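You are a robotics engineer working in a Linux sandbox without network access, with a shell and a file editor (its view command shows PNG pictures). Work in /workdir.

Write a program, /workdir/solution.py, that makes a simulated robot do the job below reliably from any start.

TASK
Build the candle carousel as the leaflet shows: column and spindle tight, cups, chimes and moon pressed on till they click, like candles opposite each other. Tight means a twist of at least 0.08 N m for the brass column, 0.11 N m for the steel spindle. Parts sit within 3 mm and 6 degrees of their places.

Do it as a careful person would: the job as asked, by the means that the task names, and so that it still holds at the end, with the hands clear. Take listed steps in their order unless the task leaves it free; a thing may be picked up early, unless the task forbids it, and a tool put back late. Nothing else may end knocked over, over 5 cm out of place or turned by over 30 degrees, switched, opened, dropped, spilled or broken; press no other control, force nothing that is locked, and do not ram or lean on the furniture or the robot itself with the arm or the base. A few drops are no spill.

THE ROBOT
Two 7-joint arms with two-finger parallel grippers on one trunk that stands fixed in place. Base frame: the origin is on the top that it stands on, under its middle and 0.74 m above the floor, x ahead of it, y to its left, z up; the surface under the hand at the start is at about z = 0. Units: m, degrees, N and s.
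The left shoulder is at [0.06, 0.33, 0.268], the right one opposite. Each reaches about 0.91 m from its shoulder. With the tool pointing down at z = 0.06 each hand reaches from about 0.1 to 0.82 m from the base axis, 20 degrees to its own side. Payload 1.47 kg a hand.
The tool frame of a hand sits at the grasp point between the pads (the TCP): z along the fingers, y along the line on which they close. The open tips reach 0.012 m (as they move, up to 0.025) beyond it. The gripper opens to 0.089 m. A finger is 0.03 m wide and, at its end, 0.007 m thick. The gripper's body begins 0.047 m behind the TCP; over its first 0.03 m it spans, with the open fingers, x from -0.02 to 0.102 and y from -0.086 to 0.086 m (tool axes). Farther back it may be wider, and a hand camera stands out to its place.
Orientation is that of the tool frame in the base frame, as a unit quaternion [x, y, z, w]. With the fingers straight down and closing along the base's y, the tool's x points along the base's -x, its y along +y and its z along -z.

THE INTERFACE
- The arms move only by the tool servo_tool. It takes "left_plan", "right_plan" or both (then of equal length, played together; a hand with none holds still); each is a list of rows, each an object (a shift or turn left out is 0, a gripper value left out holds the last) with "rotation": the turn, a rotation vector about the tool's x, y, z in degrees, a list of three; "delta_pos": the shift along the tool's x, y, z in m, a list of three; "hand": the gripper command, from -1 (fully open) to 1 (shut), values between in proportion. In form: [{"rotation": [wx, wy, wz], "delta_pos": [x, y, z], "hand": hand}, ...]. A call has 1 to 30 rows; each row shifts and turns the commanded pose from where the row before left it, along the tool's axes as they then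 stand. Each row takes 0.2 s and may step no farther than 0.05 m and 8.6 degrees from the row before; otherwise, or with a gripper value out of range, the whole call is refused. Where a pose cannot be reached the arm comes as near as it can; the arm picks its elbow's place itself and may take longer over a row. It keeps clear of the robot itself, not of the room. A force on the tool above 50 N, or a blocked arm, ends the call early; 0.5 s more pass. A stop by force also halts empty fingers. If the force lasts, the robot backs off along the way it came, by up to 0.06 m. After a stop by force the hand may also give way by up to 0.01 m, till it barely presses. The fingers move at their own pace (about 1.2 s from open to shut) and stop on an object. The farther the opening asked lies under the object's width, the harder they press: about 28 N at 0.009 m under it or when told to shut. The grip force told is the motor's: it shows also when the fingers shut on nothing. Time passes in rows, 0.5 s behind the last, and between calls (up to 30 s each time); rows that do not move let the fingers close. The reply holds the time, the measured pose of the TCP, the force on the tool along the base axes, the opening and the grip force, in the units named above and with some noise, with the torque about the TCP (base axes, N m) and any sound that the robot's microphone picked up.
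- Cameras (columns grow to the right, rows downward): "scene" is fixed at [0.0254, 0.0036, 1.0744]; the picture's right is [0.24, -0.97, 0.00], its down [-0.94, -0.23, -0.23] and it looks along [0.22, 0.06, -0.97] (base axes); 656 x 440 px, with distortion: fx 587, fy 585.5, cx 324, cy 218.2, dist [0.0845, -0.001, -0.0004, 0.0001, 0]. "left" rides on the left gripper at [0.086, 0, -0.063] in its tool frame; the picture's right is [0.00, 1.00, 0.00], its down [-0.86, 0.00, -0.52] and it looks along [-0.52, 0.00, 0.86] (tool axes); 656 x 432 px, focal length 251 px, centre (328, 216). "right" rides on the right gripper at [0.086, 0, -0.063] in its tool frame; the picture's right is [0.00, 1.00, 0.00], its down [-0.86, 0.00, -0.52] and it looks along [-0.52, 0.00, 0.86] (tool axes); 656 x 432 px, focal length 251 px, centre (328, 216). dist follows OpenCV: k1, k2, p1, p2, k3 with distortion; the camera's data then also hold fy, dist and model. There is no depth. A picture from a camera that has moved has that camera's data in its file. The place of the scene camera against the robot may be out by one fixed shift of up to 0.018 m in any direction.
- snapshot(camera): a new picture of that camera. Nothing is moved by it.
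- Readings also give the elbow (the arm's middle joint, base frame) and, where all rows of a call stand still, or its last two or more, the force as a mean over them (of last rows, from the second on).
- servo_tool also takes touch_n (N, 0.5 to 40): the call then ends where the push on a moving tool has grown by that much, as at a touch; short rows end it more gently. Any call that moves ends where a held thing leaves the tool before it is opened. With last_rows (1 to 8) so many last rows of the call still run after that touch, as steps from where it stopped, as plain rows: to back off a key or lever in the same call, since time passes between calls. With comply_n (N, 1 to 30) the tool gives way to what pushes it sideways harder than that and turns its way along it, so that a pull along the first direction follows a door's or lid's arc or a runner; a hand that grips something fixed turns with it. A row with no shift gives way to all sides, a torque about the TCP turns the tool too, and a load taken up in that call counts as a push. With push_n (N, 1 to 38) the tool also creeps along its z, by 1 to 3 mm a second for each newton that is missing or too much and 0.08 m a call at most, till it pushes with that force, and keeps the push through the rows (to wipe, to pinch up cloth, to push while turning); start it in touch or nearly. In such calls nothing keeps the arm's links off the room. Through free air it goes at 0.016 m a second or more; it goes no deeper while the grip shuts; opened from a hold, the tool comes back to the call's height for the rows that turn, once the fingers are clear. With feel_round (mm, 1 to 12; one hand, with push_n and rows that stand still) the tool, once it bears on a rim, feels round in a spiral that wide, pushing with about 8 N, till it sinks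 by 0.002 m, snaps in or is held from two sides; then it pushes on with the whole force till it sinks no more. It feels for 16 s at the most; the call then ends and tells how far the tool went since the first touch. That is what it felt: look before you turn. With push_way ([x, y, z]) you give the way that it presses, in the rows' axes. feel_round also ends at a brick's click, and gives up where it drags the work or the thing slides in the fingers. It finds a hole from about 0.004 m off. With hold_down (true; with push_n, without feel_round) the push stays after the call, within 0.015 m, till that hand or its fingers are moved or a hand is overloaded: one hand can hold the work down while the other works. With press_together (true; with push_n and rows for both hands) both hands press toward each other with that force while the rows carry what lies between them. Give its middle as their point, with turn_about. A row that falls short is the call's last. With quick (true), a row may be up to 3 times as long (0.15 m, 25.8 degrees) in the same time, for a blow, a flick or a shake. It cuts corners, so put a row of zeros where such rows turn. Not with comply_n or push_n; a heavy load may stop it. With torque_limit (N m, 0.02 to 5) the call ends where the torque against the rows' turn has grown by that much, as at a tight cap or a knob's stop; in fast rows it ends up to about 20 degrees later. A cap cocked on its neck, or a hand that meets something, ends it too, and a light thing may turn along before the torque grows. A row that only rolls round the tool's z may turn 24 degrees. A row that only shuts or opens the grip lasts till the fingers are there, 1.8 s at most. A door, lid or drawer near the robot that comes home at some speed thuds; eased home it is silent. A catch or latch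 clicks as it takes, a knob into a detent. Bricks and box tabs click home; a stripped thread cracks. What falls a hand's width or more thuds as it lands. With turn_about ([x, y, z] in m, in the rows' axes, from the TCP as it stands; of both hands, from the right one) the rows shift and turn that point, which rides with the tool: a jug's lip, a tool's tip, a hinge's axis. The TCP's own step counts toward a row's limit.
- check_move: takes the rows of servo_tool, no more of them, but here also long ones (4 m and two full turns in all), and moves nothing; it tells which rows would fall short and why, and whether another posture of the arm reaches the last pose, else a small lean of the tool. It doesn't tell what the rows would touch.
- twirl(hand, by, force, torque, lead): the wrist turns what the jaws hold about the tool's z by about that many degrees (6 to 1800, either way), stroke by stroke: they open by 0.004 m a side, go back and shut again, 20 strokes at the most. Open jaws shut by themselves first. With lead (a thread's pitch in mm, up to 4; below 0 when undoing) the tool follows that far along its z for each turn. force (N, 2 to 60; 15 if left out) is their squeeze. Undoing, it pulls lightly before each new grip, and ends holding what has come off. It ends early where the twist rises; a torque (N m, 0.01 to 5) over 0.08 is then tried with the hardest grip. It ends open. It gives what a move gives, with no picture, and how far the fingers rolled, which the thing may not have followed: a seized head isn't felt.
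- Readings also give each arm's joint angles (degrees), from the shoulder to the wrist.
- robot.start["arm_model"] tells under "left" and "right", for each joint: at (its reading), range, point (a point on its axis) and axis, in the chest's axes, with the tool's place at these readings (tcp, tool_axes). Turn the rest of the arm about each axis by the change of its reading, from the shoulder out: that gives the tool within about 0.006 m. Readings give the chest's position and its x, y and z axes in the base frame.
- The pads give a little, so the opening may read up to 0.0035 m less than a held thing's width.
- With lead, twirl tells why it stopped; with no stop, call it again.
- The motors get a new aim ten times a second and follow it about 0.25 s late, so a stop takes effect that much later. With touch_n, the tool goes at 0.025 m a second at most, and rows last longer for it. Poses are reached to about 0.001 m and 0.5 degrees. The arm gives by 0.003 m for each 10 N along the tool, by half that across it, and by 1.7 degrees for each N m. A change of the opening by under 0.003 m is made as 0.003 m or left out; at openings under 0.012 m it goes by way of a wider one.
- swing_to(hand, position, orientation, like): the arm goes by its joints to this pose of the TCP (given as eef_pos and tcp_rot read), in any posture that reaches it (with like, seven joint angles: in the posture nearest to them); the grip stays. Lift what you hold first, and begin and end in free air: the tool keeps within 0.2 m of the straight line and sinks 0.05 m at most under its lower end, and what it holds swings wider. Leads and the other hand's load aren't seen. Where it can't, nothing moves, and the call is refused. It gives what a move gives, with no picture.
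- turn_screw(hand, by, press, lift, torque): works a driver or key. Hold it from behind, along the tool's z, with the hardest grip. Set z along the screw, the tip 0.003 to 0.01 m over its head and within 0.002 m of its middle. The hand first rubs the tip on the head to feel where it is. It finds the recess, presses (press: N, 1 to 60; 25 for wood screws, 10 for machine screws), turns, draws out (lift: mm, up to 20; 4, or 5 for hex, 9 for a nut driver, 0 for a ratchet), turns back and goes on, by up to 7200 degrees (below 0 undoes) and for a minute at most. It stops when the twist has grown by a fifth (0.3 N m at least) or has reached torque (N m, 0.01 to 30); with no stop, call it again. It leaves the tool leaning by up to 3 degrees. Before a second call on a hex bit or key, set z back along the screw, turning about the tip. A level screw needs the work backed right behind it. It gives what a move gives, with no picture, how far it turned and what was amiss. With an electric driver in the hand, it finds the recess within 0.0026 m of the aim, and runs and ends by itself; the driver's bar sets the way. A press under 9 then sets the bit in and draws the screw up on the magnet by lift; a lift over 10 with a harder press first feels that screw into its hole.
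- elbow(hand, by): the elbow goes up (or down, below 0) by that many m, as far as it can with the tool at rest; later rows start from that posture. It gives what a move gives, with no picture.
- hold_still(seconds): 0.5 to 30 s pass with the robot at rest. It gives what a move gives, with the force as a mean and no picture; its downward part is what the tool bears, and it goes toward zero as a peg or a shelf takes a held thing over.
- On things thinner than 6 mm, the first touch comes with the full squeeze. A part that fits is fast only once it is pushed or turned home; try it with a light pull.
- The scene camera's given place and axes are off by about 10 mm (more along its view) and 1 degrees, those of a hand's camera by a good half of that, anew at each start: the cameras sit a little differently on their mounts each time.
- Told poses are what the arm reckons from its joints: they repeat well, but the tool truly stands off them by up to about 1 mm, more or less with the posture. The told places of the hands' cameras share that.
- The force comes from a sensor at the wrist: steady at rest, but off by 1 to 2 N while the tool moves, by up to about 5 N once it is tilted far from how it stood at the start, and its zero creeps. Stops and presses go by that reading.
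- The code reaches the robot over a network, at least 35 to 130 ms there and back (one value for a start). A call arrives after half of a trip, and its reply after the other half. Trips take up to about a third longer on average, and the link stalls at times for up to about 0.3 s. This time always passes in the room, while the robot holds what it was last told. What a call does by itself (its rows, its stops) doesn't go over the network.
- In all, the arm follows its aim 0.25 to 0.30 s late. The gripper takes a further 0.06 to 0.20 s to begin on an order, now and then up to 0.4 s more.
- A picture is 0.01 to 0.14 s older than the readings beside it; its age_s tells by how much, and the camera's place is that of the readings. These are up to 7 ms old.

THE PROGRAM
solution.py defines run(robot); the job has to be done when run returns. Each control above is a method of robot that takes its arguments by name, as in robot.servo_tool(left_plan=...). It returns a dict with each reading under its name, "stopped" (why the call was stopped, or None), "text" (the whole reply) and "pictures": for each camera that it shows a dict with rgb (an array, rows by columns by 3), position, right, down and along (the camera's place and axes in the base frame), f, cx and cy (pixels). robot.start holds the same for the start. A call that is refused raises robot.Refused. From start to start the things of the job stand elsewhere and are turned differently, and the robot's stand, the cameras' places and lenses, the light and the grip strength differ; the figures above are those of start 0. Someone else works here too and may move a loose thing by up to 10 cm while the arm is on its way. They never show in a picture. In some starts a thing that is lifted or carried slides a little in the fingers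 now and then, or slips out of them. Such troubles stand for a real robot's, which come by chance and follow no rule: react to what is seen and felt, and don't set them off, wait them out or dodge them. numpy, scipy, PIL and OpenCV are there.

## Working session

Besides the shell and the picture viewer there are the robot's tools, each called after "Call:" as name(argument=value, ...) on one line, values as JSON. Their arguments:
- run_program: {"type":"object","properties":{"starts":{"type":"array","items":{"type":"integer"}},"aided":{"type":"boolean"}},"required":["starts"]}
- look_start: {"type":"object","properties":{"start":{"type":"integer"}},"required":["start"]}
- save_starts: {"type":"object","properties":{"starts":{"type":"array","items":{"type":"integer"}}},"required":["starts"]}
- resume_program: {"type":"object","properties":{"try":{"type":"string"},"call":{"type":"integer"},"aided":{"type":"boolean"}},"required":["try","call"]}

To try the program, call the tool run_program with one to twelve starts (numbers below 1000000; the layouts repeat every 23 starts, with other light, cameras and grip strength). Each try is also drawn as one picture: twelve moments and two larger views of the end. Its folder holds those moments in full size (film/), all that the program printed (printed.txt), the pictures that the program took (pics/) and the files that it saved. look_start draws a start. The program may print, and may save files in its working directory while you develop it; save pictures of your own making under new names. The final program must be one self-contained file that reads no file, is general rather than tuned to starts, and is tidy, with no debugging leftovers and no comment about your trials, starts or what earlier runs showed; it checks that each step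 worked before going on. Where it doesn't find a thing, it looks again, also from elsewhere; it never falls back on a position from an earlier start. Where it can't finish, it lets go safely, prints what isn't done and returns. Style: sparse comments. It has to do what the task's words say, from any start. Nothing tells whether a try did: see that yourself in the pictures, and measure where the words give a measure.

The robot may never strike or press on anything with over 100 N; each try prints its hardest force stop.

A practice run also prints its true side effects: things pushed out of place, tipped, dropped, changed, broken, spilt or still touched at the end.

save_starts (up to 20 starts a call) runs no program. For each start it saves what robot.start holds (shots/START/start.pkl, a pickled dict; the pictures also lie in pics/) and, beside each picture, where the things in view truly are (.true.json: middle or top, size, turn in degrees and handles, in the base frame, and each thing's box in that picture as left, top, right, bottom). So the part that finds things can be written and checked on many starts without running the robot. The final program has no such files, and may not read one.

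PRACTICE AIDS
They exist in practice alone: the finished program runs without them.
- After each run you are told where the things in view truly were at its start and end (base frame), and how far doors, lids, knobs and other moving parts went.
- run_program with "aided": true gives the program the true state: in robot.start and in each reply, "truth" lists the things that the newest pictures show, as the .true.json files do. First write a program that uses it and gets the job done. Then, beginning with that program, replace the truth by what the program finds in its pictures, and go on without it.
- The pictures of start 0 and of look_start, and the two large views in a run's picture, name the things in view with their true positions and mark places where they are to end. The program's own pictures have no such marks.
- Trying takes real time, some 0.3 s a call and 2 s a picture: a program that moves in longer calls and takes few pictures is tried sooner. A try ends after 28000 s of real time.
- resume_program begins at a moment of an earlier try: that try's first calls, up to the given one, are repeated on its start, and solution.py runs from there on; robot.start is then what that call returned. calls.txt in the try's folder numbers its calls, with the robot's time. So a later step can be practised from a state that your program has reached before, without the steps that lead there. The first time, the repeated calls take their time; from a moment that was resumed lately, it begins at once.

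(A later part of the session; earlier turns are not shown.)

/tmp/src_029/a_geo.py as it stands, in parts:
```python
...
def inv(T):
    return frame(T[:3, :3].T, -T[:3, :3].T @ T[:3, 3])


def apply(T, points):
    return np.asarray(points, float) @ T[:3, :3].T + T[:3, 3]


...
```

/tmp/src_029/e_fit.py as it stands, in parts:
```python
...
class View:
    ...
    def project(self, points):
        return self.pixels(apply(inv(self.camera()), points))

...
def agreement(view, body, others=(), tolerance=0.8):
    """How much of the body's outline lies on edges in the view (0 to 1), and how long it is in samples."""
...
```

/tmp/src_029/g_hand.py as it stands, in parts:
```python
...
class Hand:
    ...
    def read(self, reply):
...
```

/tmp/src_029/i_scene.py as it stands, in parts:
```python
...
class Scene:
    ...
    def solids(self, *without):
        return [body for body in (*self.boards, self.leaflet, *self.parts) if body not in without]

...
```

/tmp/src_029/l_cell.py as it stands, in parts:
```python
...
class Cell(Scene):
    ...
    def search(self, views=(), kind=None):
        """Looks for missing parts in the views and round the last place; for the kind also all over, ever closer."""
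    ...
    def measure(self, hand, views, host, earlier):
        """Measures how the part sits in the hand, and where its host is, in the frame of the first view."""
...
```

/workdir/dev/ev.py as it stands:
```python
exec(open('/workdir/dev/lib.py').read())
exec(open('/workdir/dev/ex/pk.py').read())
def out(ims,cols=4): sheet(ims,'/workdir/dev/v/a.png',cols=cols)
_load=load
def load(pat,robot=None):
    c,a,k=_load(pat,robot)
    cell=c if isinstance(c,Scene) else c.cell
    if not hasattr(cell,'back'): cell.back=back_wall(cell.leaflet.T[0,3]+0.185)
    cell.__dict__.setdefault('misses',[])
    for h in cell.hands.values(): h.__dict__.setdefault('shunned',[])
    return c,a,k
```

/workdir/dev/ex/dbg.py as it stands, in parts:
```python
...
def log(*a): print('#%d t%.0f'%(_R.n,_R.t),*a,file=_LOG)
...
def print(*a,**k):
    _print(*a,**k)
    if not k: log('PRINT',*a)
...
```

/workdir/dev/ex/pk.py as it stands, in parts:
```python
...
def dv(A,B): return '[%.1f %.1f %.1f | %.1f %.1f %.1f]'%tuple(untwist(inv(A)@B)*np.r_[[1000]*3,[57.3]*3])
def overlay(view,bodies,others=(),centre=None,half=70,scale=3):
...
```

```bash
cd /workdir; awk '/> fetch bar/{f=1} f' runs/029_start5/log.txt | head -75 | cut -c1-200
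```

```text
#146 t289 > fetch bar
#146 t289 > inspect bar
#147 t292   . swing l [299.8 320.3 299.5] F [-0.1  0.   0.4] Mz 0.00 o 27.9 q [-13 -50  10 144   8  85 143] off 2
#148 t293   . swing r [ 300.4 -320.8  370.1] F [-0.1 -0.3 -0.5] Mz -0.01 o 88.7 q [ -5 -45   4 130   3  95 148] off 1
#149 t295   . swing r [ 483.9 -138.6  435.7] F [ 0.7 -0.5 -0.2] Mz 0.13 o 88.7 q [ 39 -38 -17 143  80  22  71] off 0
#150 t298   . swing r [ 209.3 -245.   137.4] F [0.4 0.1 0.1] Mz -0.01 o 88.7 q [ 83 -30 -38 156 157 -51  -6] off 0
#151 t298   . servo r [ 209.8 -244.8  106.4] F [-0.1 -0.3 -0.6] Mz 0.00 o 88.7 
#152 t298   . snap right
#153 t300   . servo r [ 210.3 -244.8  137.4] F [-0.3  0.1 -0.1] Mz -0.01 o 88.7 
#154 t302   . swing r [ 484.8 -141.4  436.4] F [ 0.4 -0.3 -0.2] Mz 0.07 o 88.7 q [ 39 -38 -17 143  80  21  71] off 0
#155 t304   . swing r [ 300.3 -320.8  370.3] F [-0.3 -0.2 -0.2] Mz 0.00 o 88.7 q [ -5 -46   4 131   3  95 148] off 1
#156 t309   . swing r [ 199.3 -276.9  141.8] F [-0.1 -0.1  0.1] Mz 0.00 o 88.7 q [ 30 -47   2 168  -6  78 -18] off 0
#157 t309   . servo r [ 199.1 -276.4  112.4] F [-0.1  0.  -0.2] Mz 0.00 o 88.7 
#158 t309   . snap right
#158 t309 < inspect 2 views m0.71 -> [204.3 -278.2 6.6] y86.0 t89.9 m0.58 moved [0.2 -1.5 0.6 | 0.1 0.1 179.8] TRUE d[-0.5  0.3 -2.4] y86.0 t90 
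#159 t311   . servo r [ 198.7 -275.9  141.6] F [ 0.1 -0.3 -0.2] Mz -0.02 o 88.7 
#160 t315   . swing r [ 520.4 -360.5  420.2] F [ 0.3 -0.2 -0.1] Mz 0.00 o 88.7 q [ -2   0  -2  86   0  95 146] off 2
#160 t315 > drag right bar
#161 t321   . servo r [ 520.4 -360.4  420.1] F [ 0.2 -0.1 -0.2] Mz 0.00 o 0.0 
#162 t323   . swing r [562.1 -72.1 485.4] F [0. 0. 0.] Mz 0.01 o 0.0 q [ 44 -18 -17 122  79  20 111] off 0
#163 t326   . swing r [ 177.4 -229.8  149.4] F [ 0.3 -0.1 -0.2] Mz 0.01 o 0.0 q [ 88 -34 -31 157 159 -54  74] off 3
#164 t328   . servo r [ 177.7 -229.4   40.7] F [-0.2 -0.3 -0.7] Mz 0.00 o 0.0 
#165 t331   . servo r [ 177.8 -229.2   24.6] F [ 0.2 -0.1 -0.3] Mz 0.00 o 0.0 
#166 t332   . servo r [ 177.9 -230.3  149.2] F [-0.1 -0.1 -0.5] Mz 0.00 o 0.0 
#166 t332 < fetch None cpu 4.6
#166 t332 > fetch bar
#166 t332 > inspect bar
#167 t334   . swing r [ 224.  -301.   149.4] F [-0.1 -0.2  0.1] Mz 0.00 o 0.0 q [ 65 -34 -38 156 156 -55  87] off 2
#168 t335   . servo r [ 224.  -301.4  108.1] F [-0.4 -0.1 -0.1] Mz 0.00 o 0.0 
#169 t335   . snap right
#170 t336   . servo r [ 223.7 -300.9  150.1] F [ 0.1 -0.5 -0.1] Mz 0.00 o 0.0 
#171 t339   . swing r [414.1 -40.1 306.2] F [ 0.5 -0.4  0.2] Mz 0.08 o 0.0 q [ 48 -29 -12 149  74  23  35] off 2
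#172 t341   . swing r [ 216.  -246.3  224.5] F [-0.6 -0.2 -0.3] Mz 0.03 o 0.0 q [ 34 -25   8 143  -9 100 -18] off 1
#173 t342   . swing r [ 216.4 -245.7  154.2] F [-0.4 -0.5  0. ] Mz 0.00 o 0.0 q [ 34 -18   9 150  -9  86 -15] off 1
#174 t343   . servo r [ 216.  -245.9  107.6] F [-0.4 -0.7 -0.3] Mz -0.01 o 0.0 
#175 t343   . snap right
#175 t343 < inspect 2 views m0.58 -> [204.4 -281.0 6.7] y-92.7 t89.5 m0.56 moved [-2.8 -0.1 -0.3 | 1.4 0.7 -179.6] TRUE d[-0.4 -0.6 -2.2] y87.0 t90 
#176 t345   . servo r [ 215.8 -246.3  153.4] F [-0.6  0.1 -0.7] Mz 0.04 o 0.0 
#177 t349   . swing r [ 520.4 -360.5  420.2] F [-0.2 -0.4 -0.3] Mz -0.01 o 0.0 q [ -1   0  -3  86   0  95 146] off 3
#177 t349 > drag right bar
#178 t354   . servo r [ 520.3 -360.3  420.1] F [-0.4 -0.3 -0.2] Mz 0.00 o 0.0 
#179 t357   . swing r [580.3 -86.3 481.7] F [ 0.3 -0.5 -0.2] Mz 0.09 o 0.0 q [ 42 -16 -18 120  79  21  26] off 2
#180 t360   . swing r [ 196.2 -225.2  149.8] F [ 0.3 -0.6 -0.1] Mz 0.00 o 0.0 q [ 91 -32 -37 154 157 -54 -93] off 1
#181 t363   . servo r [ 196.3 -225.4   44.7] F [-0.2 -0.3 -0.6] Mz 0.00 o 0.0 
#182 t365   . servo r [ 197.  -224.9   36.1] F [ 0.3 -0.4  0.3] Mz 0.00 o 0.0  !! stopped in row 8 (right hand): TOUCH; 
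#183 t368   . servo r [ 160.8 -189.9   35.8] F [-0.7 -0.8 -0.4] Mz 0.00 o 0.0 
#184 t369   . servo r [ 161.4 -189.6  149.8] F [ 0.1  0.1 -0.3] Mz -0.01 o 0.0 
#184 t369 < fetch None cpu 4.8
#184 t369 > fetch bar
#184 t369 > inspect bar
#185 t372   . swing r [400.1 -55.9 249.2] F [ 0.3 -0.9 -0.4] Mz 0.08 o 0.0 q [ 47 -28  -9 155  89  18 -35] off 0
#186 t374   . swing r [ 198.5 -255.   154.2] F [-0.1 -0.2 -0.4] Mz -0.03 o 0.0 q [ -8 -26  15 155  18  89  11] off 0
#187 t375   . servo r [ 198.2 -255.1  104.5] F [-0.4 -0.4 -0.4] Mz -0.05 o 0.0 
#188 t375   . snap right
#189 t376   . servo r [ 197.9 -254.8  153.3] F [-0.8 -0.4 -0.4] Mz -0.07 o 0.0 
#190 t378   . swing r [ 177.7 -211.2  153.6] F [-0.5 -0.7 -0.4] Mz 0.01 o 0.0 q [ 19 -23  35 151   1  87 -18] off 0
#191 t379   . servo r [ 177.8 -211.3  103.9] F [-0.5 -0.6  0.2] Mz 0.02 o 0.0 
#192 t379   . snap right
#192 t379 < inspect 2 views m0.56 GONE [169.1 -245.7 6.7] y-92.7 t89.5 cpu 1.2
#192 t379 > search
#192 t379 > identify
#192 t379 < identify 2 views, missing [] cpu 5.5
#192 t379 > inspect bar
#193 t387   . servo r [ 178.2 -211.4  153.9] F [-0.5 -0.4 -0.2] Mz 0.02 o 0.0 
#194 t388   . swing r [ 198.2 -279.2  153.1] F [-0.4 -0.4 -0.3] Mz 0.01 o 0.0 q [ 33 -52   2 168  -8  81 -28] off 0
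#195 t389   . servo r [ 198.1 -279.3  114.9] F [-0.4 -0.7 -0.8] Mz 0.00 o 0.0 
#196 t389   . snap right
#197 t390   . servo r [ 198.5 -279.1  153.2] F [ 0.1 -0.5 -0.2] Mz -0.02 o 0.0 
#198 t392   . swing r [ 199.1 -280.5  153.5] F [-0.4 -0.7 -0.3] Mz -0.05 o 0.0 q [-15 -56  15 169  21  85  22] off 1
#199 t393   . servo r [ 199.  -281.1  114.9] F [-0.4 -0.5 -0.6] Mz -0.03 o 0.0 
#200 t393   . snap right
#200 t393 < inspect 2 views m0.64 -> [205.1 -280.2 7.5] y-93.3 t89.9 m0.64 moved [-0.0 -0.2 -0.5 | 0.2 -0.8 180.0] TRUE d[ 0.3  0.3 -1.5] y87.0 t90 
#200 t393 < search [] cpu 6.1
#200 t393 > inspect bar
#201 t395   . servo r [ 198.3 -280.9  152.6] F [-0.5 -0.5  0.1] Mz -0.04 o 0.0 
```

```bash
cd /workdir; for k in 2 9; do echo "== $k"; grep -B7 -A1 "PRINT Trouble: the right" runs/029_start$k/log.txt | cut -c1-330; done
```

```text
== 2
#147 t292   . servo r [ 185.8 -264.7   55.5] F [0.1 0.2 0. ] Mz 0.00 o 21.6 
#148 t292   . snap right
#148 t292 > approach right bar
#149 t293   . servo r [ 185.7 -264.4   55.5] F [0.  0.1 0. ] Mz 0.00 o 21.6  !! right hand out of reach, approached as far as the arm can: row 1 (row 1: the arm would meet the robot's body; short by 0.005 m and 1.0 degrees)
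#149 t293 < approach TROUBLE the right hand fell short of its aim
#149 t293 < pick TROUBLE the right hand fell short of its aim
#149 t293 < fetch TROUBLE the right hand fell short of its aim
#149 t293 PRINT Trouble: the right hand fell short of its aim.
#149 t293 > recover
--
#161 t309   . servo r [ 214.6 -271.8  154.1] F [ 0.7 -0.1  0.6] Mz 0.04 o 21.2 
#162 t312   . swing r [ 299.6 -320.7  300.3] F [ 0.2  0.2 -0.2] Mz 0.00 o 21.6 q [ -6 -49   5 144   4  85 148] off 0
#163 t315   . swing r [ 475.1 -188.2  387.6] F [ 1.5  2.3 -1.2] Mz -0.11 o 21.6 q [ 27 -41  -8 151  84  16  68] off 1
#164 t317   . swing r [ 184.9 -264.9  152.2] F [ 0.1  0.3 -0.1] Mz 0.00 o 21.2 q [ 60 -34 -21 159 166 -54 -13] off 1
#165 t318   . servo r [ 185.1 -264.7   84.6] F [0.2 0.2 0.2] Mz 0.00 o 21.2  !! right hand out of reach, approached as far as the arm can: row 3 (row 3: the arm would meet the robot's body; short by 0.03 m and 0.0 degrees)
#165 t318 < pick TROUBLE the right hand fell short of its aim
#165 t318 < fetch TROUBLE the right hand fell short of its aim
#165 t318 PRINT Trouble: the right hand fell short of its aim.
#165 t318 > recover
== 9
#656 t1022   . snap right
#657 t1023   . servo r [261.9 -61.9 174.7] F [-0.8 -0.6  0. ] Mz -0.13 o 20.7 
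#657 t1023 travel right False cpu 7.6
#657 t1023 travel right False cpu 8.9
#657 t1023 travel right False cpu 8.1
#657 t1023 travel right False cpu 10.0
#657 t1023 < place TROUBLE the right hand found no way aside
#657 t1023 PRINT Trouble: the right hand found no way aside.
#657 t1023 > recover
```

```bash
cd /workdir; ls runs/029_start5/ev | head -20; sed -n 1,60p dev/src/d_kin.py; grep -n "bar \[" runs/029_start5/log.txt | head -2; awk '/^#640 /{f=1} f' runs/029_start9/log.txt | head -45 | cut -c1-200
```

```text
0044_identify.pkl
0044_locate_fixtures.pkl
0071_fetch.pkl
0078_pick.pkl
0088_place.pkl
0091_check_carousel.pkl
0097_follow_slide.pkl
0097_insert.pkl
0097_measure.pkl
0146_fetch.pkl
0146_sits.pkl
0166_fetch.pkl
0184_fetch.pkl
0192_identify.pkl
0221_fetch.pkl
0230_identify.pkl
0257_fetch.pkl
0275_fetch.pkl
0297_fetch.pkl
0315_fetch.pkl


# ---------------------------------------------------------------- the arms

# Balls round the links of the stretched-out arm, from its shoulder: link, x, y, z, radius.
ARM_BALLS = np.array([
    (0, 0, 0, -0.24, 0.052), (0, 0, 0, -0.2, 0.052), (0, 0, 0, -0.16, 0.052), (0, 0, 0, -0.12, 0.052),
    (1, 0, 0, -0.08, 0.052), (1, 0, 0.01, -0.04, 0.054), (1, 0, 0, 0, 0.052), (1, 0, 0.04, 0, 0.052),
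    (2, 0, 0.075, 0, 0.052), (2, 0, 0.075, 0.045, 0.048), (2, 0, 0.06, 0.085, 0.048), (2, 0, 0.02, 0.1, 0.05),
    (2, 0, 0, 0.125, 0.05), (2, 0, 0, 0.16, 0.05), (3, 0, 0, 0.2, 0.05), (3, 0.025, -0.005, 0.245, 0.052),
    (3, 0.0525, 0, 0.293, 0.05), (3, 0.0525, -0.04, 0.293, 0.05), (4, 0.0525, -0.075, 0.293, 0.05),
    (4, 0.025, -0.07, 0.33, 0.047), (4, 0, -0.045, 0.36, 0.047), (4, -0.025, -0.005, 0.38, 0.048),
    (4, -0.025, 0, 0.42, 0.047), (4, -0.025, 0, 0.46, 0.047), (5, -0.025, 0, 0.5, 0.046),
    (5, -0.025, -0.025, 0.53, 0.044), (5, -0.025, -0.06, 0.56, 0.038), (5, -0.025, -0.07, 0.6, 0.038),
    (5, -0.025, -0.06, 0.6355, 0.044), (5, -0.025, -0.02, 0.6355, 0.044), (6, -0.025, 0.025, 0.6355, 0.044),
    (6, -0.063, 0.01, 0.64, 0.044), (6, -0.101, 0, 0.635, 0.044), (6, -0.101, 0, 0.665, 0.044),
    (6, -0.101, 0, 0.695, 0.044), (6, -0.101, 0, 0.725, 0.044)])
BALL_LINK = ARM_BALLS[:, 0].astype(int)
BALL_RADIUS = ARM_BALLS[:, 4]


class Arm:
    """Kinematics of one arm; joint angles in degrees, batched along the first axis."""

    def __init__(self, model, chest):
        back, points, axes = chest, [], []
        for point, axis, at in zip(np.array(model["point"]), unit(model["axis"]), model["at"]):
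            points.append(apply(back, point))
            axes.append(back[:3, :3] @ axis)
            back = back @ shift(*point) @ turn(axis, -at) @ shift(*-point)
        self.tool = back @ frame(Rotation.from_matrix(np.array(model["tool_axes"]).T).as_matrix(), model["tcp"])
        self.points, self.axes = np.array(points), np.array(axes)
        self.spin = np.array([cross_matrix(w) for w in axes])
        self.spin2 = self.spin @ self.spin
        self.low, self.high = np.array(model["range"]).T
        self.shoulder = self.points[0]
        self.side = np.sign(self.axes[0, 2])
        self.centres = self.shoulder + ARM_BALLS[:, 1:4] * (1, self.side, 1)

    def links(self, q):
        a = np.radians(q)[:, :, None, None]
        joint = np.zeros((len(q), 7, 4, 4))
        joint[..., :3, :3] = np.eye(3) + np.sin(a) * self.spin + (1 - np.cos(a)) * self.spin2
        joint[..., :3, 3] = self.points - (joint[..., :3, :3] @ self.points[:, :, None])[..., 0]
        joint[..., 3, 3] = 1
        out = np.empty((len(q), 8, 4, 4))
        out[:, 0] = np.eye(4)
        for i in range(7):
            out[:, i + 1] = out[:, i] @ joint[:, i]
        return out

    def pose(self, q):
        return self.links(np.atleast_2d(q))[:, 7] @ self.tool

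    def balls(self, q):
        L = self.links(np.atleast_2d(q))[:, BALL_LINK]
        return (L[..., :3, :3] @ self.centres[:, :, None])[..., 0] + L[..., :3, 3]

    def solve(self, targets, q, rounds=30):
        """Joint angles near q that reach the targets, and which of them do."""
100:      bar [204.9 -278.1 8.1] y-93.9 t90.0 m0.71 TRUE d[ 0.1  0.5 -0.9] y86.0 t90
#640 t996   . servo l [261.9  32.3 143.8] F [ 0.  -0.4 -0.2] Mz 0.01 o 12.9 
#641 t1000   . swing r [ 505.5 -325.6  272.1] F [-0.4  0.5  0.1] Mz -0.05 o 20.7 q [ 40 -37 -42 151 -62  24   4] off 1
#642 t1004   . swing r [ 261.2 -111.1  174.7] F [-0.7 -0.8  0. ] Mz -0.11 o 20.7 q [  87  -26  -90  158 -128  -36 -140] off 1
#643 t1009   . swing r [262.4 -62.4 174.9] F [-0.6 -0.4 -0.2] Mz -0.10 o 20.7 q [ 53 -40 -19 173  74  32  63] off 2
#644 t1009   . servo r [262.1 -62.  143.5] F [-0.7 -0.6 -0.1] Mz -0.10 o 20.7 
#645 t1009   . snap right
#646 t1009   . snap left
#646 t1009 > follow_slide left
#646 t1009 < follow_slide 2 views slid [0.1 -0.1 -0.3 | -0.1 -0.1 0.0] 
#646 t1009 > measure left cup
#646 t1009 < measure 0.84 slid [-1.2 -0.4 -1.6 | -0.5 0.3 0.0] host [262.1 32.8 13.3] y36.1 t0.3 0.80 
#646 t1009 > insert left cup
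#647 t1011   . servo l [261.5  32.9 142.6] F [ 0.2 -0.4  0.3] Mz 0.00 o 12.9 
#648 t1012   . servo l [261.7  32.8 138.9] F [ 0.  -0.1  0.3] Mz 0.01 o 12.9  !! stopped in row 5 (left hand): TOUCH; 
#649 t1013   . servo l [261.7  32.7 142.2] F [0.3 0.2 0.1] Mz 0.00 o 12.9 
#650 t1014   . servo l [262.3  33.5 142. ] F [ 0.4 -0.2  0.2] Mz 0.01 o 12.9 
#651 t1016   . servo l [262.   33.2 138.9] F [-0.3 -0.1  0.4] Mz 0.01 o 12.9  !! stopped in row 4 (left hand): TOUCH; 
#652 t1017   . servo l [262.2  33.5 142.1] F [ 0.3  0.2 -0.1] Mz 0.00 o 12.9 
#653 t1018   . servo l [261.5  33.8 142. ] F [0.5 0.  0.1] Mz 0.00 o 12.9 
#654 t1021   . servo l [261.1  33.4 125.1] F [0.  0.2 1. ] Mz 0.01 o 12.9  !! stopped in row 14 (left hand): TOUCH; 
#654 t1021 < insert True left [-0.1  0.3  0. ] 
#655 t1022   . servo l [261.1  33.5 125.1] F [0.2 0.1 0.5] Mz 0.01 o 20.7 
#656 t1022   . snap right
#657 t1023   . servo r [261.9 -61.9 174.7] F [-0.8 -0.6  0. ] Mz -0.13 o 20.7 
#657 t1023 travel right False cpu 7.6
#657 t1023 travel right False cpu 8.9
#657 t1023 travel right False cpu 8.1
#657 t1023 travel right False cpu 10.0
#657 t1023 < place TROUBLE the right hand found no way aside
#657 t1023 PRINT Trouble: the right hand found no way aside.
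#657 t1023 > recover
#658 t1055   . servo l [261.   33.7 286.9] F [ 0.3 -0.1  0. ] Mz 0.01 o 20.7 
#659 t1061   . swing l [300.2 320.4 299.9] F [ 0.1 -0.2  0.1] Mz 0.01 o 20.7 q [ -5 -48   5 144   4  85 148] off 1
#660 t1063   . swing r [ 299.7 -320.5  300. ] F [ 0.  -0.1 -0.1] Mz 0.00 o 20.7 q [ -6 -49   5 144   4  85 148] off 1
#660 t1063 > search
#660 t1063 < search [] 
#660 t1063 > fetch purple candle
#660 t1063 > inspect purple candle
#661 t1065   . swing l [422.3 342.2 150.3] F [-0.2  0.   0.3] Mz 0.00 o 20.7 q [ -3 -14   1 145   0  49 137] off 1
#662 t1066   . servo l [422.5 341.4 141.9] F [0.4 0.1 0.5] Mz 0.00 o 20.7 
#663 t1066   . snap left
#664 t1067   . servo l [422.1 342.3 149.9] F [ 0.2 -0.1 -0.2] Mz 0.00 o 20.7 
#665 t1070   . swing l [371.8 345.  154.7] F [-1.  -1.2 -0.7] Mz 0.01 o 20.7 q [ 44  -7  -5 156 115 -45 135] off 6
#666 t1071   . servo l [371.7 345.3 143.6] F [-0.8 -1.4  0. ] Mz 0.03 o 20.7 
#667 t1071   . snap left
```

```bash
cd /workdir; cat > /tmp/v.py <<'E'
exec(open('/workdir/dev/ev.py').read())
ims=[cv2.rotate(cv2.imread('/workdir/runs/029_start5/raw/%04d.png'%n),cv2.ROTATE_180) for n in (152,158)]
out(ims,2)
E
python3 /tmp/v.py; sed -n 60,112p dev/src/d_kin.py
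```

```text
        """Joint angles near q that reach the targets, and which of them do."""
        q = np.array(q, float)
        for i in range(rounds + 1):
            L = self.links(q)
            T = L[:, 7] @ self.tool
            rot = Rotation.from_matrix(targets[..., :3, :3] @ T[:, :3, :3].transpose(0, 2, 1)).as_rotvec()
            miss = np.c_[targets[..., :3, 3] - T[:, :3, 3], 0.25 * rot]
            if i == rounds or norm(miss).max(initial=0) < 2e-5:
                return q, norm(miss) < 3e-4
            w = (L[:, :7, :3, :3] @ self.axes[:, :, None])[..., 0]
            p = (L[:, :7, :3, :3] @ self.points[:, :, None])[..., 0] + L[:, :7, :3, 3]
            J = np.concatenate([np.cross(w, T[:, None, :3, 3] - p), 0.25 * w], 2)
            damping = (1e-5 + 0.02 * norm(miss))[:, None, None] * np.eye(6)
            step = np.degrees(J @ np.linalg.solve(J.transpose(0, 2, 1) @ J + damping, miss[..., None]))[..., 0]
            q += step / np.maximum(1, np.abs(step).max(1, keepdims=True) / 25)

    def room(self, q):
        return np.minimum(q - self.low, self.high - q).min(-1)

    def awkwardness(self, q):
        tight = np.maximum(0, 25 - np.minimum(q - self.low, self.high - q))
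        straight_wrist = np.maximum(0, 25 - np.abs(q[..., 5]))
        elbow = self.balls(q)[:, 16, 2]
        twisted = (q[..., 2] / 150) ** 2 + (q[..., 4] / 170) ** 2 + 0.8 * (q[..., 5] < 0)
        return ((tight ** 2).sum(-1) + straight_wrist ** 2) / 300 + 8 * np.maximum(0, 0.52 - elbow) + twisted

    def postures(self, target, near=None):
        """Different joint sets that reach the target, within the joints' ranges."""
        wrist = apply(target, (0, 0, -0.2)) - self.shoulder
        bearing = np.degrees(np.arctan2(wrist[1], wrist[0]))
        side = self.side
        seeds = np.array([(side * (bearing - swivel), -10, side * swivel, 125, roll, 60 if abs(roll) < 100 else -30, 0)
                          for swivel in (-60, -30, 0, 30, 60) for roll in (-150, -70, 0, 70, 150)], float)
        rot = Rotation.from_matrix(self.pose(seeds)[:, :3, :3].transpose(0, 2, 1) @ target[:3, :3]).as_quat()
        seeds[:, 6] = side * np.degrees(2 * np.arctan2(rot[:, 2], rot[:, 3]))
        if near is not None:
            seeds = np.vstack([near, seeds])
        q, reached = self.solve(target, seeds)
        q = (q + 178) % 360 - 178
        q[:, 3] = (q[:, 3] + 90) % 360 - 90
        return q[reached & (self.room(q) > 4)]

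    def follow(self, q, poses):
        """The postures passed on straight lines through the poses from each of q; NaN where that fails."""
        path, here = [q], poses[0]
        for pose in poses[1:]:
            for T in steps(here, pose, 0.04, 20):
                q, reached = self.solve(T, q, 8)
                path.append(np.where((reached & (self.room(q) > 4))[:, None], q, np.nan))
            here = pose
        return np.stack(path, 1)
```

View /workdir/dev/v/a.png

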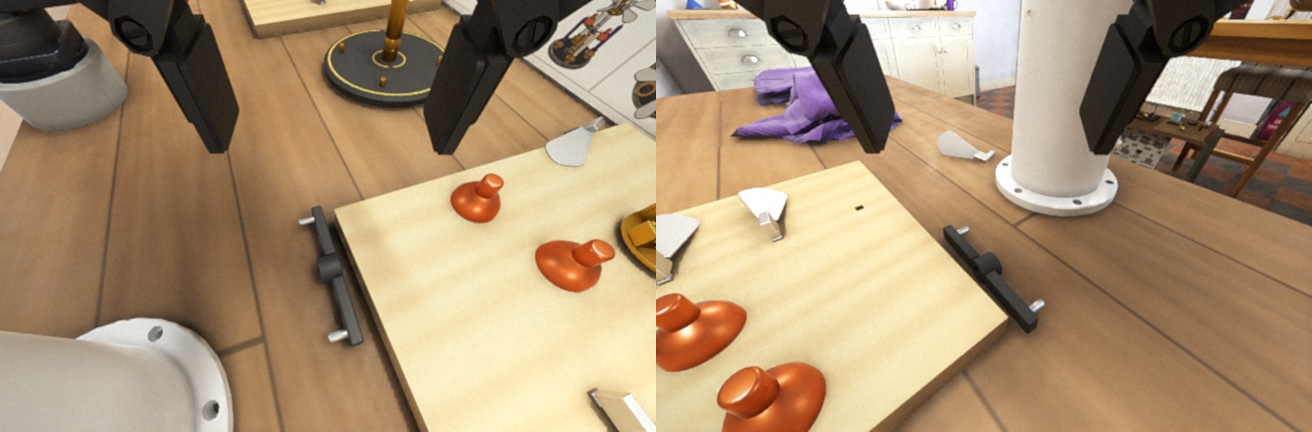

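```bash
cd /workdir; grep -c "> drag" runs/029_start*/log.txt | tr '\n' ' '; echo; for k in 6 7 8 12 16; do grep -A7 "> drag" runs/029_start$k/log.txt | grep -v swing | cut -c1-150|head -8; done; echo == 15; grep -B32 -A3 "PRINT Trouble: the chime didn" runs/029_start15/log.txt | cut -c1-170
```

```text
runs/029_start10/log.txt:0 runs/029_start11/log.txt:0 runs/029_start12/log.txt:1 runs/029_start15/log.txt:0 runs/029_start16/log.txt:0 runs/029_start2/log.txt:0 runs/029_start3/log.txt:0 runs/029_start5/log.txt:27 runs/029_start6/log.txt:0 runs/029_start7/log.txt:0 runs/029_start8/log.txt:0 runs/029_start9/log.txt:0 
#184 t338 > drag right bar
#185 t343   . servo r [ 519.9 -359.7  420.1] F [0.5 0.1 0.6] Mz -0.01 o 0.0 
#187 t349   . servo r [ 164.5 -367.6   42.7] F [ 1.9 -0.5 -3. ] Mz -0.13 o 0.0 
#188 t351   . servo r [ 164.7 -367.1   36.2] F [ 1.5 -0.5 -2.2] Mz -0.11 o 0.0  !! stopped in row 7 (right hand): TOUCH; 
#189 t354   . servo r [ 183.7 -413.7   36.6] F [ 1.5 -0.5 -2.3] Mz -0.12 o 0.0 
#190 t356   . servo r [ 183.1 -413.2  154.1] F [ 1.9 -0.2 -2.4] Mz -0.11 o 0.0 
#190 t356 < fetch None cpu 5.7
== 15
#335 t607 > insert right bar
#336 t611   . servo r [350.8  40.7 152.1] F [-0.2 -0.1 -1.2] Mz 0.02 o 12.7 
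#337 t613   . servo r [350.7  40.7 146. ] F [-0.2 -0.4  0.1] Mz 0.02 o 12.7  !! stopped in row 8 (right hand): TOUCH; 
#338 t614   . servo r [350.8  40.8 146. ] F [-0.5 -0.9  2.1] Mz 0.02 o 12.7 
#339 t615   . servo r [350.1  40.3 145.3] F [-0.2  0.1  2.3] Mz 0.01 o 12.7 
#340 t617   . servo r [350.3  40.4 145. ] F [-2.1 -0.3  3.7] Mz 0.02 o 12.7 
#341 t618   . servo r [350.3  40.7 144.3] F [-1.7 -1.6  5.5] Mz 0.02 o 12.7 
#342 t619   . servo r [350.1  40.5 143.8] F [-1.4 -0.8  6.4] Mz 0.02 o 12.7 
#343 t620   . servo r [350.   40.4 142.3] F [-1.6 -1.2  6.8] Mz 0.02 o 12.7 
#344 t622   . servo r [350.1  40.3 142.3] F [-2.6 -0.8  7.4] Mz 0.01 o 12.7 
#345 t623   . servo r [350.   40.4 142.1] F [-2.  -1.7  8.9] Mz 0.02 o 12.7 
#346 t624   . servo r [349.9  40.3 142.2] F [-0.2  0.   0.4] Mz 0.01 o 12.7 
#347 t626   . servo r [350.   40.4 142.2] F [-0.7 -0.7  2.1] Mz 0.02 o 12.7 
#348 t627   . servo r [350.1  40.5 142.1] F [-2.  -2.4  6.1] Mz 0.02 o 12.7 
#349 t628   . servo r [350.   40.4 142. ] F [-2.3 -2.3  9. ] Mz 0.02 o 12.7 
#350 t629   . servo r [350.   40.4 141.8] F [-2.8 -2.7 10.8] Mz 0.03 o 12.7 
#351 t631   . servo r [350.4  40.5 141.3] F [-3.3 -3.7 13.7] Mz 0.03 o 12.7 
#352 t632   . servo r [350.5  40.5 141. ] F [-3.2 -3.1 15. ] Mz 0.02 o 12.7 
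#353 t633   . servo r [350.9  40.3 140.4] F [-2.6 -2.8 16.7] Mz 0.02 o 12.7 
#354 t634   . servo r [351.   40.4 140.3] F [-3.6 -4.5 20.1] Mz 0.02 o 12.7 
#355 t636   . servo r [351.2  40.  139. ] F [-3.1 -3.4 20.2] Mz 0.02 o 12.7 
#356 t637   . servo r [351.2  39.9 138.8] F [-3.1 -2.6 22.4] Mz 0.03 o 12.7 
#357 t638   . servo r [351.1  39.9 138.7] F [-2.4 -3.7 24. ] Mz 0.04 o 12.7 
#358 t639   . servo r [351.1  39.9 138.7] F [-2.4 -3.2 26.9] Mz 0.04 o 12.7 
#359 t641   . servo r [351.   39.9 138.6] F [-3.6 -4.7 30.8] Mz 0.05 o 12.7 
#360 t642   . servo r [351.   39.9 138.5] F [-3.6 -4.1 33.3] Mz 0.04 o 12.7 
#361 t643   . servo r [350.7  40.  138.4] F [-3.4 -3.2 34.7] Mz 0.04 o 12.7 
#362 t644   . servo r [350.5  39.9 138.1] F [-3.7 -3.1 37.3] Mz 0.04 o 12.7 
#363 t646   . servo r [350.5  40.  137.9] F [-4.4 -3.8 39.2] Mz 0.04 o 12.7 
#364 t647   . servo r [350.4  40.  137.9] F [-1.5 -2.6 21.8] Mz 0.03 o 12.7 
#364 t647 < insert TROUBLE the chime didn't click
#364 t647 < place TROUBLE the chime didn't click
#364 t647 PRINT Trouble: the chime didn't click.
#364 t647 > recover
#365 t649   . swing l [300.2 320.3 300.4] F [-0.2  0.5  0.8] Mz 0.01 o 25.5 q [ -5 -49   5 144   4  85 148] off 1
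#366 t651   . servo r [347.3  37.4 217.8] F [-0.4 -0.2 -1.2] Mz 0.01 o 12.7 
```

```bash
cd /workdir; cat > dev/ins.py <<'E'
import sys,glob,re
for f in sorted(glob.glob('/workdir/runs/%s_start*/log.txt'%sys.argv[1]),key=lambda f:int(re.search(r'start(\d+)',f).group(1))):
    out=[];kind='';n=0;m=0
    for l in open(f):
        if '> fetch' in l: kind=l.split('> fetch ')[1].strip()[:3]
        if '> place' in l: n=m=0
        if '> insert' in l: m+=1; ins=True
        if 'TOUCH' in l and m: n+=1
        if '< place TROUBLE' in l: out.append('%s:%d/%dX'%(kind,n,m)); m=0
        if '< sits' in l and m: out.append('%s:%d%s%s'%(kind,n,'/%d'%m if m>1 else '','' if 'True' in l else '?')); m=0
    print(re.search(r'start(\d+)',f).group(1),' '.join(out))
E
python3 dev/ins.py 029
```

```text
2 col:1 bar:1 spi:1 chi:1 chi:0/0X chi:1 cup:1 cup:1 cup:1 cup:1 pur:1 pur:1 whi:1 whi:1 hub:1 van:15/3X van:1 van:0/0X van:3 van:1 van:1 van:1 moo:1
3 col:4/4X
5 col:1
6 col:1 bar:1 spi:1 chi:1 chi:1 cup:1 cup:1 cup:1 cup:1 pur:1 pur:1 whi:1 whi:1 hub:1 van:1 van:1 van:1 van:1 van:5/2 moo:1
7 col:1 bar:2 spi:1 chi:1 chi:1 cup:1 cup:1 cup:1 cup:1 pur:1 pur:1 whi:1 whi:3 hub:1 van:1? van:10/3 van:5/2 van:1 van:1 moo:1
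8 col:1 bar:1 spi:2 chi:1 chi:1 cup:1 cup:1 cup:1 cup:1 pur:1 pur:1 whi:1 whi:1 hub:1 van:3 van:1 van:1 van:1 van:6/2 moo:1
9 col:1 bar:1 spi:1 chi:5/2 chi:1 cup:1 cup:1 cup:1 cup:1 pur:3/1X pur:1 whi:1 whi:1 hub:1 van:1 van:1 van:1 van:1 van:1 moo:1
10 col:1 bar:1 spi:1 chi:1 chi:1 cup:1 cup:1 cup:1 cup:1 pur:1 pur:1 whi:1 whi:1 hub:1 van:1 van:6/2 van:1 van:1 van:1 moo:1
11 col:1 bar:1 spi:1 chi:1 chi:1 cup:1 cup:1 cup:1 cup:1 pur:1 pur:1 whi:1 whi:1 hub:1 van:3 van:1 van:1 van:1 van:6/2 moo:1
12 col:1 bar:1 spi:1 chi:0/0X chi:1 chi:1 cup:1 cup:1 cup:1 cup:1 pur:2 pur:1 whi:1 whi:1 hub:1 van:1 van:1 van:1 van:5/2 van:1 moo:1
15 col:1 bar:1 spi:1 chi:1 chi:1/1X chi:1 cup:1 cup:1 cup:1 cup:1 pur:1? pur:1 whi:1 whi:1 hub:1 van:1 van:1 van:1 van:1 van:1 moo:1
16 col:1 bar:1 spi:1 chi:1 chi:1 cup:1 cup:1 cup:1 cup:1 pur:1 pur:1 whi:1 whi:1 hub:1 van:21/4X van:1 van:0/0X van:1 van:1 van:1 van:1 moo:1
```

```bash
cd /workdir; awk '/^#30[5-9] /{f=1} f' runs/029_start15/log.txt | grep -v '  \. ' | head -34 | cut -c1-200; awk '/^#366 /{f=1} f' runs/029_start15/log.txt | head -12 | cut -c1-170; ls runs/029_start15/ev | grep 033
```

```text
#306 t573 < insert True left [0.4 1.2 0.3] 
#312 t580 > sits chime
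#312 t580 < sits True [271.7 5.6 95.9] y24.9 t0.1 0.63  
#312 t580 > fetch chime
#312 t580 > inspect chime
#319 t587 < inspect 2 views m0.90 -> [337.9 -245.3 17.1] y69.5 t0.7 m0.78 moved [-0.2 -0.6 0.1 | 1.3 0.7 0.0]  
#319 t587 > pick right chime
#323 t591 > approach right chime
#326 t595 > lift right
#328 t600 < pick grasp [ 0.  0. 22.] w12.3 fam (0, -1) lean 0 
#328 t600 < fetch right 
#328 t600 > place right
#328 t600 > bring right
#330 t602 > check_carousel
#330 t602 < check_carousel True [309.1 23.2 -0.3] y25.3 t0.1 0.94/0.94 
#335 t607 > follow_slide right
#335 t607 < follow_slide 2 views slid [-0.0 -0.1 -0.2 | -0.1 0.1 0.2] cpu 2.3
#335 t607 > measure right bar
#335 t607 < measure 0.74 slid [0.2 -0.4 -1.8 | -5.5 -2.7 0.2] host [309.5 22.6 88.6] y24.9 t0.1 0.75 
#335 t607 > insert right bar
#364 t647 < insert TROUBLE the chime didn't click
#364 t647 < place TROUBLE the chime didn't click
#364 t647 PRINT Trouble: the chime didn't click.
#364 t647 > recover
#366 t651 > set_down right
#372 t666 > search
#372 t666 < search [] 
#372 t666 > fetch chime
#372 t666 > inspect chime
#380 t686 < inspect 2 views m0.78 -> [422.2 -79.5 -0.7] y88.2 t0.4 m0.77 moved [1.2 -1.8 3.7 | -0.4 -0.3 18.3]  
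#380 t686 > pick right chime
#385 t694 > approach right chime
#388 t698 > lift right
#390 t702 < pick grasp [ 0.  0. 22.] w12.3 fam (0, 1) lean 0 
#366 t651   . servo r [347.3  37.4 217.8] F [-0.4 -0.2 -1.2] Mz 0.01 o 12.7 
#366 t651 > set_down right
#367 t652   . swing r [424.  -80.9 168.3] F [-1.1 -0.5 -0.9] Mz 0.02 o 12.7 q [ 35   2  -2 124   3  59  37] off 7
#368 t658   . servo r [423.8 -79.8  49.1] F [-0.1 -0.1 -0.8] Mz 0.02 o 12.7 
#369 t660   . servo r [424.3 -79.5  38.5] F [-0.4 -0.3 -0.4] Mz 0.02 o 12.7  !! stopped in row 8 (right hand): TOUCH; 
#370 t661   . servo r [424.3 -79.5  38.5] F [-0.3 -0.2 -0.6] Mz 0.02 o 20.5 
#371 t663   . servo r [423.7 -80.2 167.9] F [-0.3  0.  -0.7] Mz 0.02 o 20.5 
#372 t666   . swing r [ 299.6 -320.2  300.3] F [ 0.1 -0.3 -0.5] Mz 0.02 o 20.5 q [ -6 -49   5 144   4  85 148] off 1
#372 t666 > search
#372 t666 < search [] 
#372 t666 > fetch chime
#372 t666 > inspect chime
0330_check_carousel.pkl
0335_follow_slide.pkl
0335_insert.pkl
0335_measure.pkl
```

```bash
cd /workdir; for k in 2 16; do echo == $k; awk '/> fetch vane/{f=1} f' runs/029_start$k/log.txt | grep -v '  \. ' | grep -E "< (pick|measure|insert|face|follow_slide|inspect|sits)|PRINT|> hand_over|> set_down" | head -42 | cut -c1-180; done
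```

```text
== 2
#864 t1348 < inspect 2 views m0.72 -> [476.2 -389.8 19.5] y-89.8 t3.4 m0.76 moved [2.0 1.9 -1.4 | 1.5 -0.3 -0.1] TRUE d[ 0.6 -1.1  4.7] y-90.0 t3 
#873 t1360 < pick grasp [5. 0. 9.] w5.8 fam (1, 1) lean 27 
#880 t1367 < follow_slide 2 views slid [-0.3 0.0 -0.2 | 0.2 0.2 0.0] cpu 3.0
#880 t1367 < face [337.1 -81.1 156.9] y79.3 t0.8 seat yaw 65.7 0.45 
#880 t1367 < measure 0.59 slid [-4.7 -0.1 0.9 | 0.0 0.1 -0.9] host [335.9 -80.9 157.1] y73.3 t0.3 0.84 
#893 t1386 < insert False left [ 0.6 -0.5 18.6] 
#896 t1387 < follow_slide 2 views slid [-4.7 -0.1 0.9 | 0.0 0.1 -0.9] cpu 3.0
#896 t1387 < face [336.3 -80.0 157.8] y67.1 t4.8 seat yaw 53.5 0.42 
#896 t1387 < measure 0.63 slid [-4.5 -0.1 -0.5 | -0.4 -1.0 -1.0] host [335.5 -80.1 158.0] y73.7 t2.5 0.60 
#912 t1410 < insert False left [ 0.5 -0.  18.5] 
#915 t1412 < follow_slide 2 views slid [-4.5 -0.1 -0.5 | -0.4 -1.0 -1.0] cpu 2.9
#915 t1412 < face [334.8 -79.6 158.9] y70.4 t4.7 seat yaw 56.8 0.37 
#915 t1412 < measure 0.59 slid [-2.0 0.0 -3.0 | -0.7 -3.3 -0.4] host [335.3 -79.8 158.6] y73.6 t1.8 0.63 
#967 t1481 < insert False left [ 0.1 -0.7 18.6] 
#970 t1484 < follow_slide 2 views slid [-2.0 0.0 -3.0 | -0.7 -3.3 -0.4] cpu 3.4
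#970 t1484 < face [335.0 -79.6 159.0] y89.6 t3.3 seat yaw 76.1 0.77 
#970 t1484 < measure 0.75 slid [-0.8 -0.1 -0.7 | -0.2 -0.8 -0.4] host [335.3 -79.9 157.8] y90.4 t3.5 0.71 
#976 t1494 PRINT Trouble: the vane didn't go in.
#977 t1496 > set_down right
#988 t1516 < inspect 2 views m0.76 -> [213.5 -193.6 6.4] y126.5 t91.8 m0.54 moved [-1.2 9.0 -7.1 | -91.5 -8.2 0.2] TRUE d[-0.5 -0.5 -0.5] y132.0 t90 cpu 1.3
#998 t1535 < pick grasp [56.   0.   6.8] w1.4 fam None lean 28 
#998 t1535 > hand_over right
#1005 t1545 < follow_slide 2 views slid [0.3 -0.1 -0.1 | 0.1 -0.1 0.1] 
#1021 t1564 < follow_slide 2 views slid [-0.7 0.0 0.1 | 0.1 0.2 -0.1] 
#1021 t1564 < face [335.1 -80.8 158.1] y90.3 t1.7 seat yaw 76.7 0.81 
#1021 t1564 < measure 0.81 slid [-2.3 0.2 -0.5 | -0.0 -0.1 -0.2] host [335.1 -81.0 158.2] y89.7 t1.1 0.75 
#1023 t1569 < insert True left [ 0.1 -0.3 -0.3] 
#1029 t1575 < sits True [324.2 -96.6 178.0] y-126.3 t3.3 0.40 TRUE d[ 0.  -0.1  1.4] y-126.0 t6 
#1034 t1588 < inspect 2 views m0.71 -> [418.0 -389.2 19.1] y-89.7 t5.2 m0.76 moved [0.8 0.9 -0.1 | -0.3 1.2 0.4] TRUE d[ 0.7 -0.6  4.4] y-90.0 t3 
#1043 t1601 < pick grasp [5. 0. 9.] w5.8 fam (1, 1) lean 26 
#1044 t1602 PRINT Trouble: the vane slipped out of the fingers.
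#1057 t1634 < inspect 2 views m0.71 -> [360.0 -389.4 18.3] y-90.4 t3.3 m0.77 moved [0.8 0.0 -1.4 | -1.7 -0.6 0.1] TRUE d[ 0.2 -0.7  4.4] y-90.0 t3 
#1067 t1647 < pick grasp [5. 0. 9.] w5.8 fam (0, -1) lean 30 
#1077 t1663 < follow_slide 2 views slid [-0.2 -0.0 -0.1 | -0.2 -0.1 0.1] 
#1077 t1663 < face [336.4 -81.1 157.4] y90.2 t2.4 seat yaw 76.6 0.80 
#1077 t1663 < measure 0.77 slid [-0.4 -0.1 0.1 | -0.6 0.1 -0.1] host [336.5 -81.0 157.3] y90.6 t2.7 0.76 
#1085 t1676 < insert True left [-0.7  0.  -1.6] 
#1092 t1687 < sits True [354.7 -74.9 178.6] y18.7 t2.6 0.45 TRUE d[ 1.1 -1.   2.2] y20.0 t5 
#1096 t1693 < inspect 2 views m0.73 -> [467.1 -353.0 31.4] y-151.1 t147.6 m0.67 moved [0.2 0.5 -0.6 | 1.5 0.0 0.4] TRUE d[-0.6 -1.1 -1.7] y-129.0 t146 
#1105 t1711 < pick grasp [ 0.   0.  -8.5] w5.6 fam None lean 7 
#1105 t1711 > hand_over right
#1114 t1723 < follow_slide 2 views slid [0.0 -0.3 -0.0 | -0.1 0.0 -0.1] 
== 16
#753 t1196 < inspect 2 views m0.73 -> [25.9 -210.4 2.6] y74.9 t90.7 m0.70 moved [-0.6 -0.1 -0.4 | -2.0 0.0 -0.4] TRUE d[-0.3  0.  -0.7] y86.0 t90 cpu 2.7
#764 t1216 < pick grasp [56.   0.   6.8] w1.4 fam None lean 27 
#764 t1216 > hand_over right
#773 t1230 < follow_slide 2 views slid [0.1 0.4 0.3 | 0.0 0.2 -0.1] cpu 2.9
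#787 t1249 < follow_slide 1 views slid [0.1 -0.0 0.1 | -0.3 -0.0 -0.4] 
#787 t1249 < measure 0.42 slid [-0.7 0.0 2.0 | -0.6 -1.4 -2.0] host [353.1 88.0 156.7] y-162.1 t0.7 0.70 
#822 t1295 < insert False left [-0.1  0.1 18.1] 
#823 t1295 < follow_slide 1 views slid [-0.7 0.0 2.0 | -0.6 -1.4 -2.0] 
#823 t1295 < measure 0.56 slid [-1.2 0.1 3.2 | -1.2 -0.7 -2.6] host [352.9 87.8 157.1] y-160.6 t0.7 0.70 
#869 t1355 < insert False left [-0.1  0.2 18.6] 
#870 t1355 < follow_slide 1 views slid [-1.2 0.1 3.2 | -1.2 -0.7 -2.6] 
#870 t1355 < measure 0.58 slid [-1.6 0.3 4.1 | -1.6 -0.3 -3.1] host [352.8 87.6 157.5] y-160.0 t0.7 0.69 
#922 t1421 < insert False left [-0.1 -0.2 19.1] 
#923 t1421 < follow_slide 1 views slid [-1.6 0.3 4.1 | -1.6 -0.3 -3.1] 
#923 t1421 < measure 0.56 slid [-1.9 0.4 4.7 | -1.8 0.0 -3.4] host [352.6 87.4 157.6] y-160.4 t0.6 0.68 
#974 t1485 < insert False left [-0.6 -0.4 18.5] 
#974 t1485 PRINT Trouble: the vane didn't go in.
#975 t1486 > set_down left
#986 t1502 < inspect 2 views m0.80 -> [368.7 -238.4 19.9] y-89.8 t3.0 m0.68 moved [-0.3 0.4 0.5 | -0.7 0.3 0.4] TRUE d[1.1 0.3 5.5] y-90.0 t3 
#995 t1514 < pick grasp [5. 0. 9.] w5.8 fam (0, -1) lean 30 
#1002 t1521 < follow_slide 2 views slid [-0.3 0.0 0.2 | 0.2 -0.0 -0.2] 
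#1002 t1521 < face [352.8 86.9 156.4] y-158.4 t0.9 seat yaw 123.4 0.38 
#1002 t1521 < measure 0.73 slid [0.2 -0.1 1.0 | -0.2 0.3 0.0] host [353.0 87.4 156.6] y-157.9 t1.1 0.48 
#1004 t1526 < insert True left [0.7 0.  0.7] 
#1010 t1532 < sits True [353.7 68.9 176.6] y-85.9 t3.6 0.34 TRUE d[-1.9  1.9 -0.2] y-85.0 t5 
#1015 t1538 < inspect 2 views m0.77 -> [310.8 -238.4 19.8] y-89.9 t3.0 m0.65 moved [-0.2 0.3 -0.2 | -1.3 -0.0 0.3] TRUE d[1.1 0.2 5.3] y-90.0 t3 
#1024 t1550 < pick grasp [5. 0. 9.] w5.8 fam (1, 1) lean 27 
#1034 t1565 < follow_slide 2 views slid [0.4 0.0 0.0 | 0.1 -0.1 0.2] 
#1034 t1565 < face [353.1 88.3 157.2] y41.3 t1.6 seat yaw -36.9 0.49 
#1034 t1565 < measure 0.79 slid [0.0 0.1 0.1 | 0.3 -0.0 -0.0] host [352.6 88.2 157.6] y40.7 t2.8 0.42 
#1045 t1583 < follow_slide 2 views slid [0.0 0.1 0.1 | 0.3 -0.0 -0.0] 
#1045 t1583 < face [352.9 87.7 158.0] y-156.5 t4.2 seat yaw 125.3 0.83 
#1045 t1583 < measure 0.79 slid [0.2 0.0 0.4 | 0.3 -0.2 0.4] host [352.8 88.0 158.0] y-156.5 t3.1 0.83 
#1056 t1601 < follow_slide 2 views slid [0.2 0.0 0.4 | 0.3 -0.2 0.4] cpu 2.7
#1056 t1601 < face [352.2 89.4 156.7] y-93.9 t2.5 seat yaw -172.0 0.36 
#1056 t1601 < measure 0.67 slid [0.5 0.2 -0.1 | 0.6 -0.8 0.1] host [352.4 88.2 157.5] y-89.2 t2.0 0.44 
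#1066 t1618 < follow_slide 2 views slid [0.5 0.2 -0.1 | 0.6 -0.8 0.1] 
#1066 t1618 < face [352.8 88.7 158.1] y-156.4 t4.8 seat yaw 125.4 0.70 
#1066 t1618 < measure 0.74 slid [0.1 -0.0 -0.1 | -0.2 -0.4 0.0] host [353.2 87.2 158.0] y-156.6 t2.6 0.81 
#1072 t1626 PRINT Trouble: the vane didn't go in.
#1073 t1626 > set_down right
#1085 t1646 < inspect 2 views m0.65 -> [334.9 -214.6 21.4] y125.6 t89.4 m0.49 moved [-0.9 12.3 -10.9 | -88.3 -13.0 -4.7] TRUE d[0.2 0.  0.1] y137.0 t90 cpu 1.4
```

```bash
cd /workdir; cat > /tmp/v.py <<'E'
exec(open('/workdir/dev/ev.py').read())
ims=[]
def show(f):
    c,a,k=load(f); h,V,host,e=a; p=h.held
    for v in V: ims.append(overlay(v,[p,host],c.solids(),centre=v.project(apply(p.T,(0.008,0,0.003))),half=55,scale=3))
    r0=[agreement(v,p,c.solids()) for v in V]
    c.measure(*a)
    print(f,r0,[agreement(v,p,c.solids()) for v in V],dv(inv(h.grasp.T),h.grip))
    for v in V: ims.append(overlay(v,[p,host],c.solids(),centre=v.project(apply(p.T,(0.008,0,0.003))),half=55,scale=3))
show('029_start15/ev/0335_measure.pkl'); show('029_start2/ev/0880_measure.pkl')
out(ims,4)
E
python3 /tmp/v.py
```

```text
029_start15/ev/0335_measure.pkl [(0.7759773895316189, 84), (0.4757426006099238, 65)] [(0.8522394276549201, 87), (0.6198456229467868, 69)] [0.2 -0.4 -1.8 | -5.5 -2.7 0.2]
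029_start2/ev/0880_measure.pkl [(0.6930328033637683, 58), (0.44075564396953765, 139)] [(0.6474400175019086, 57), (0.5257030907491538, 128)] [-4.7 -0.1 0.9 | 0.0 0.1 -0.9]
```

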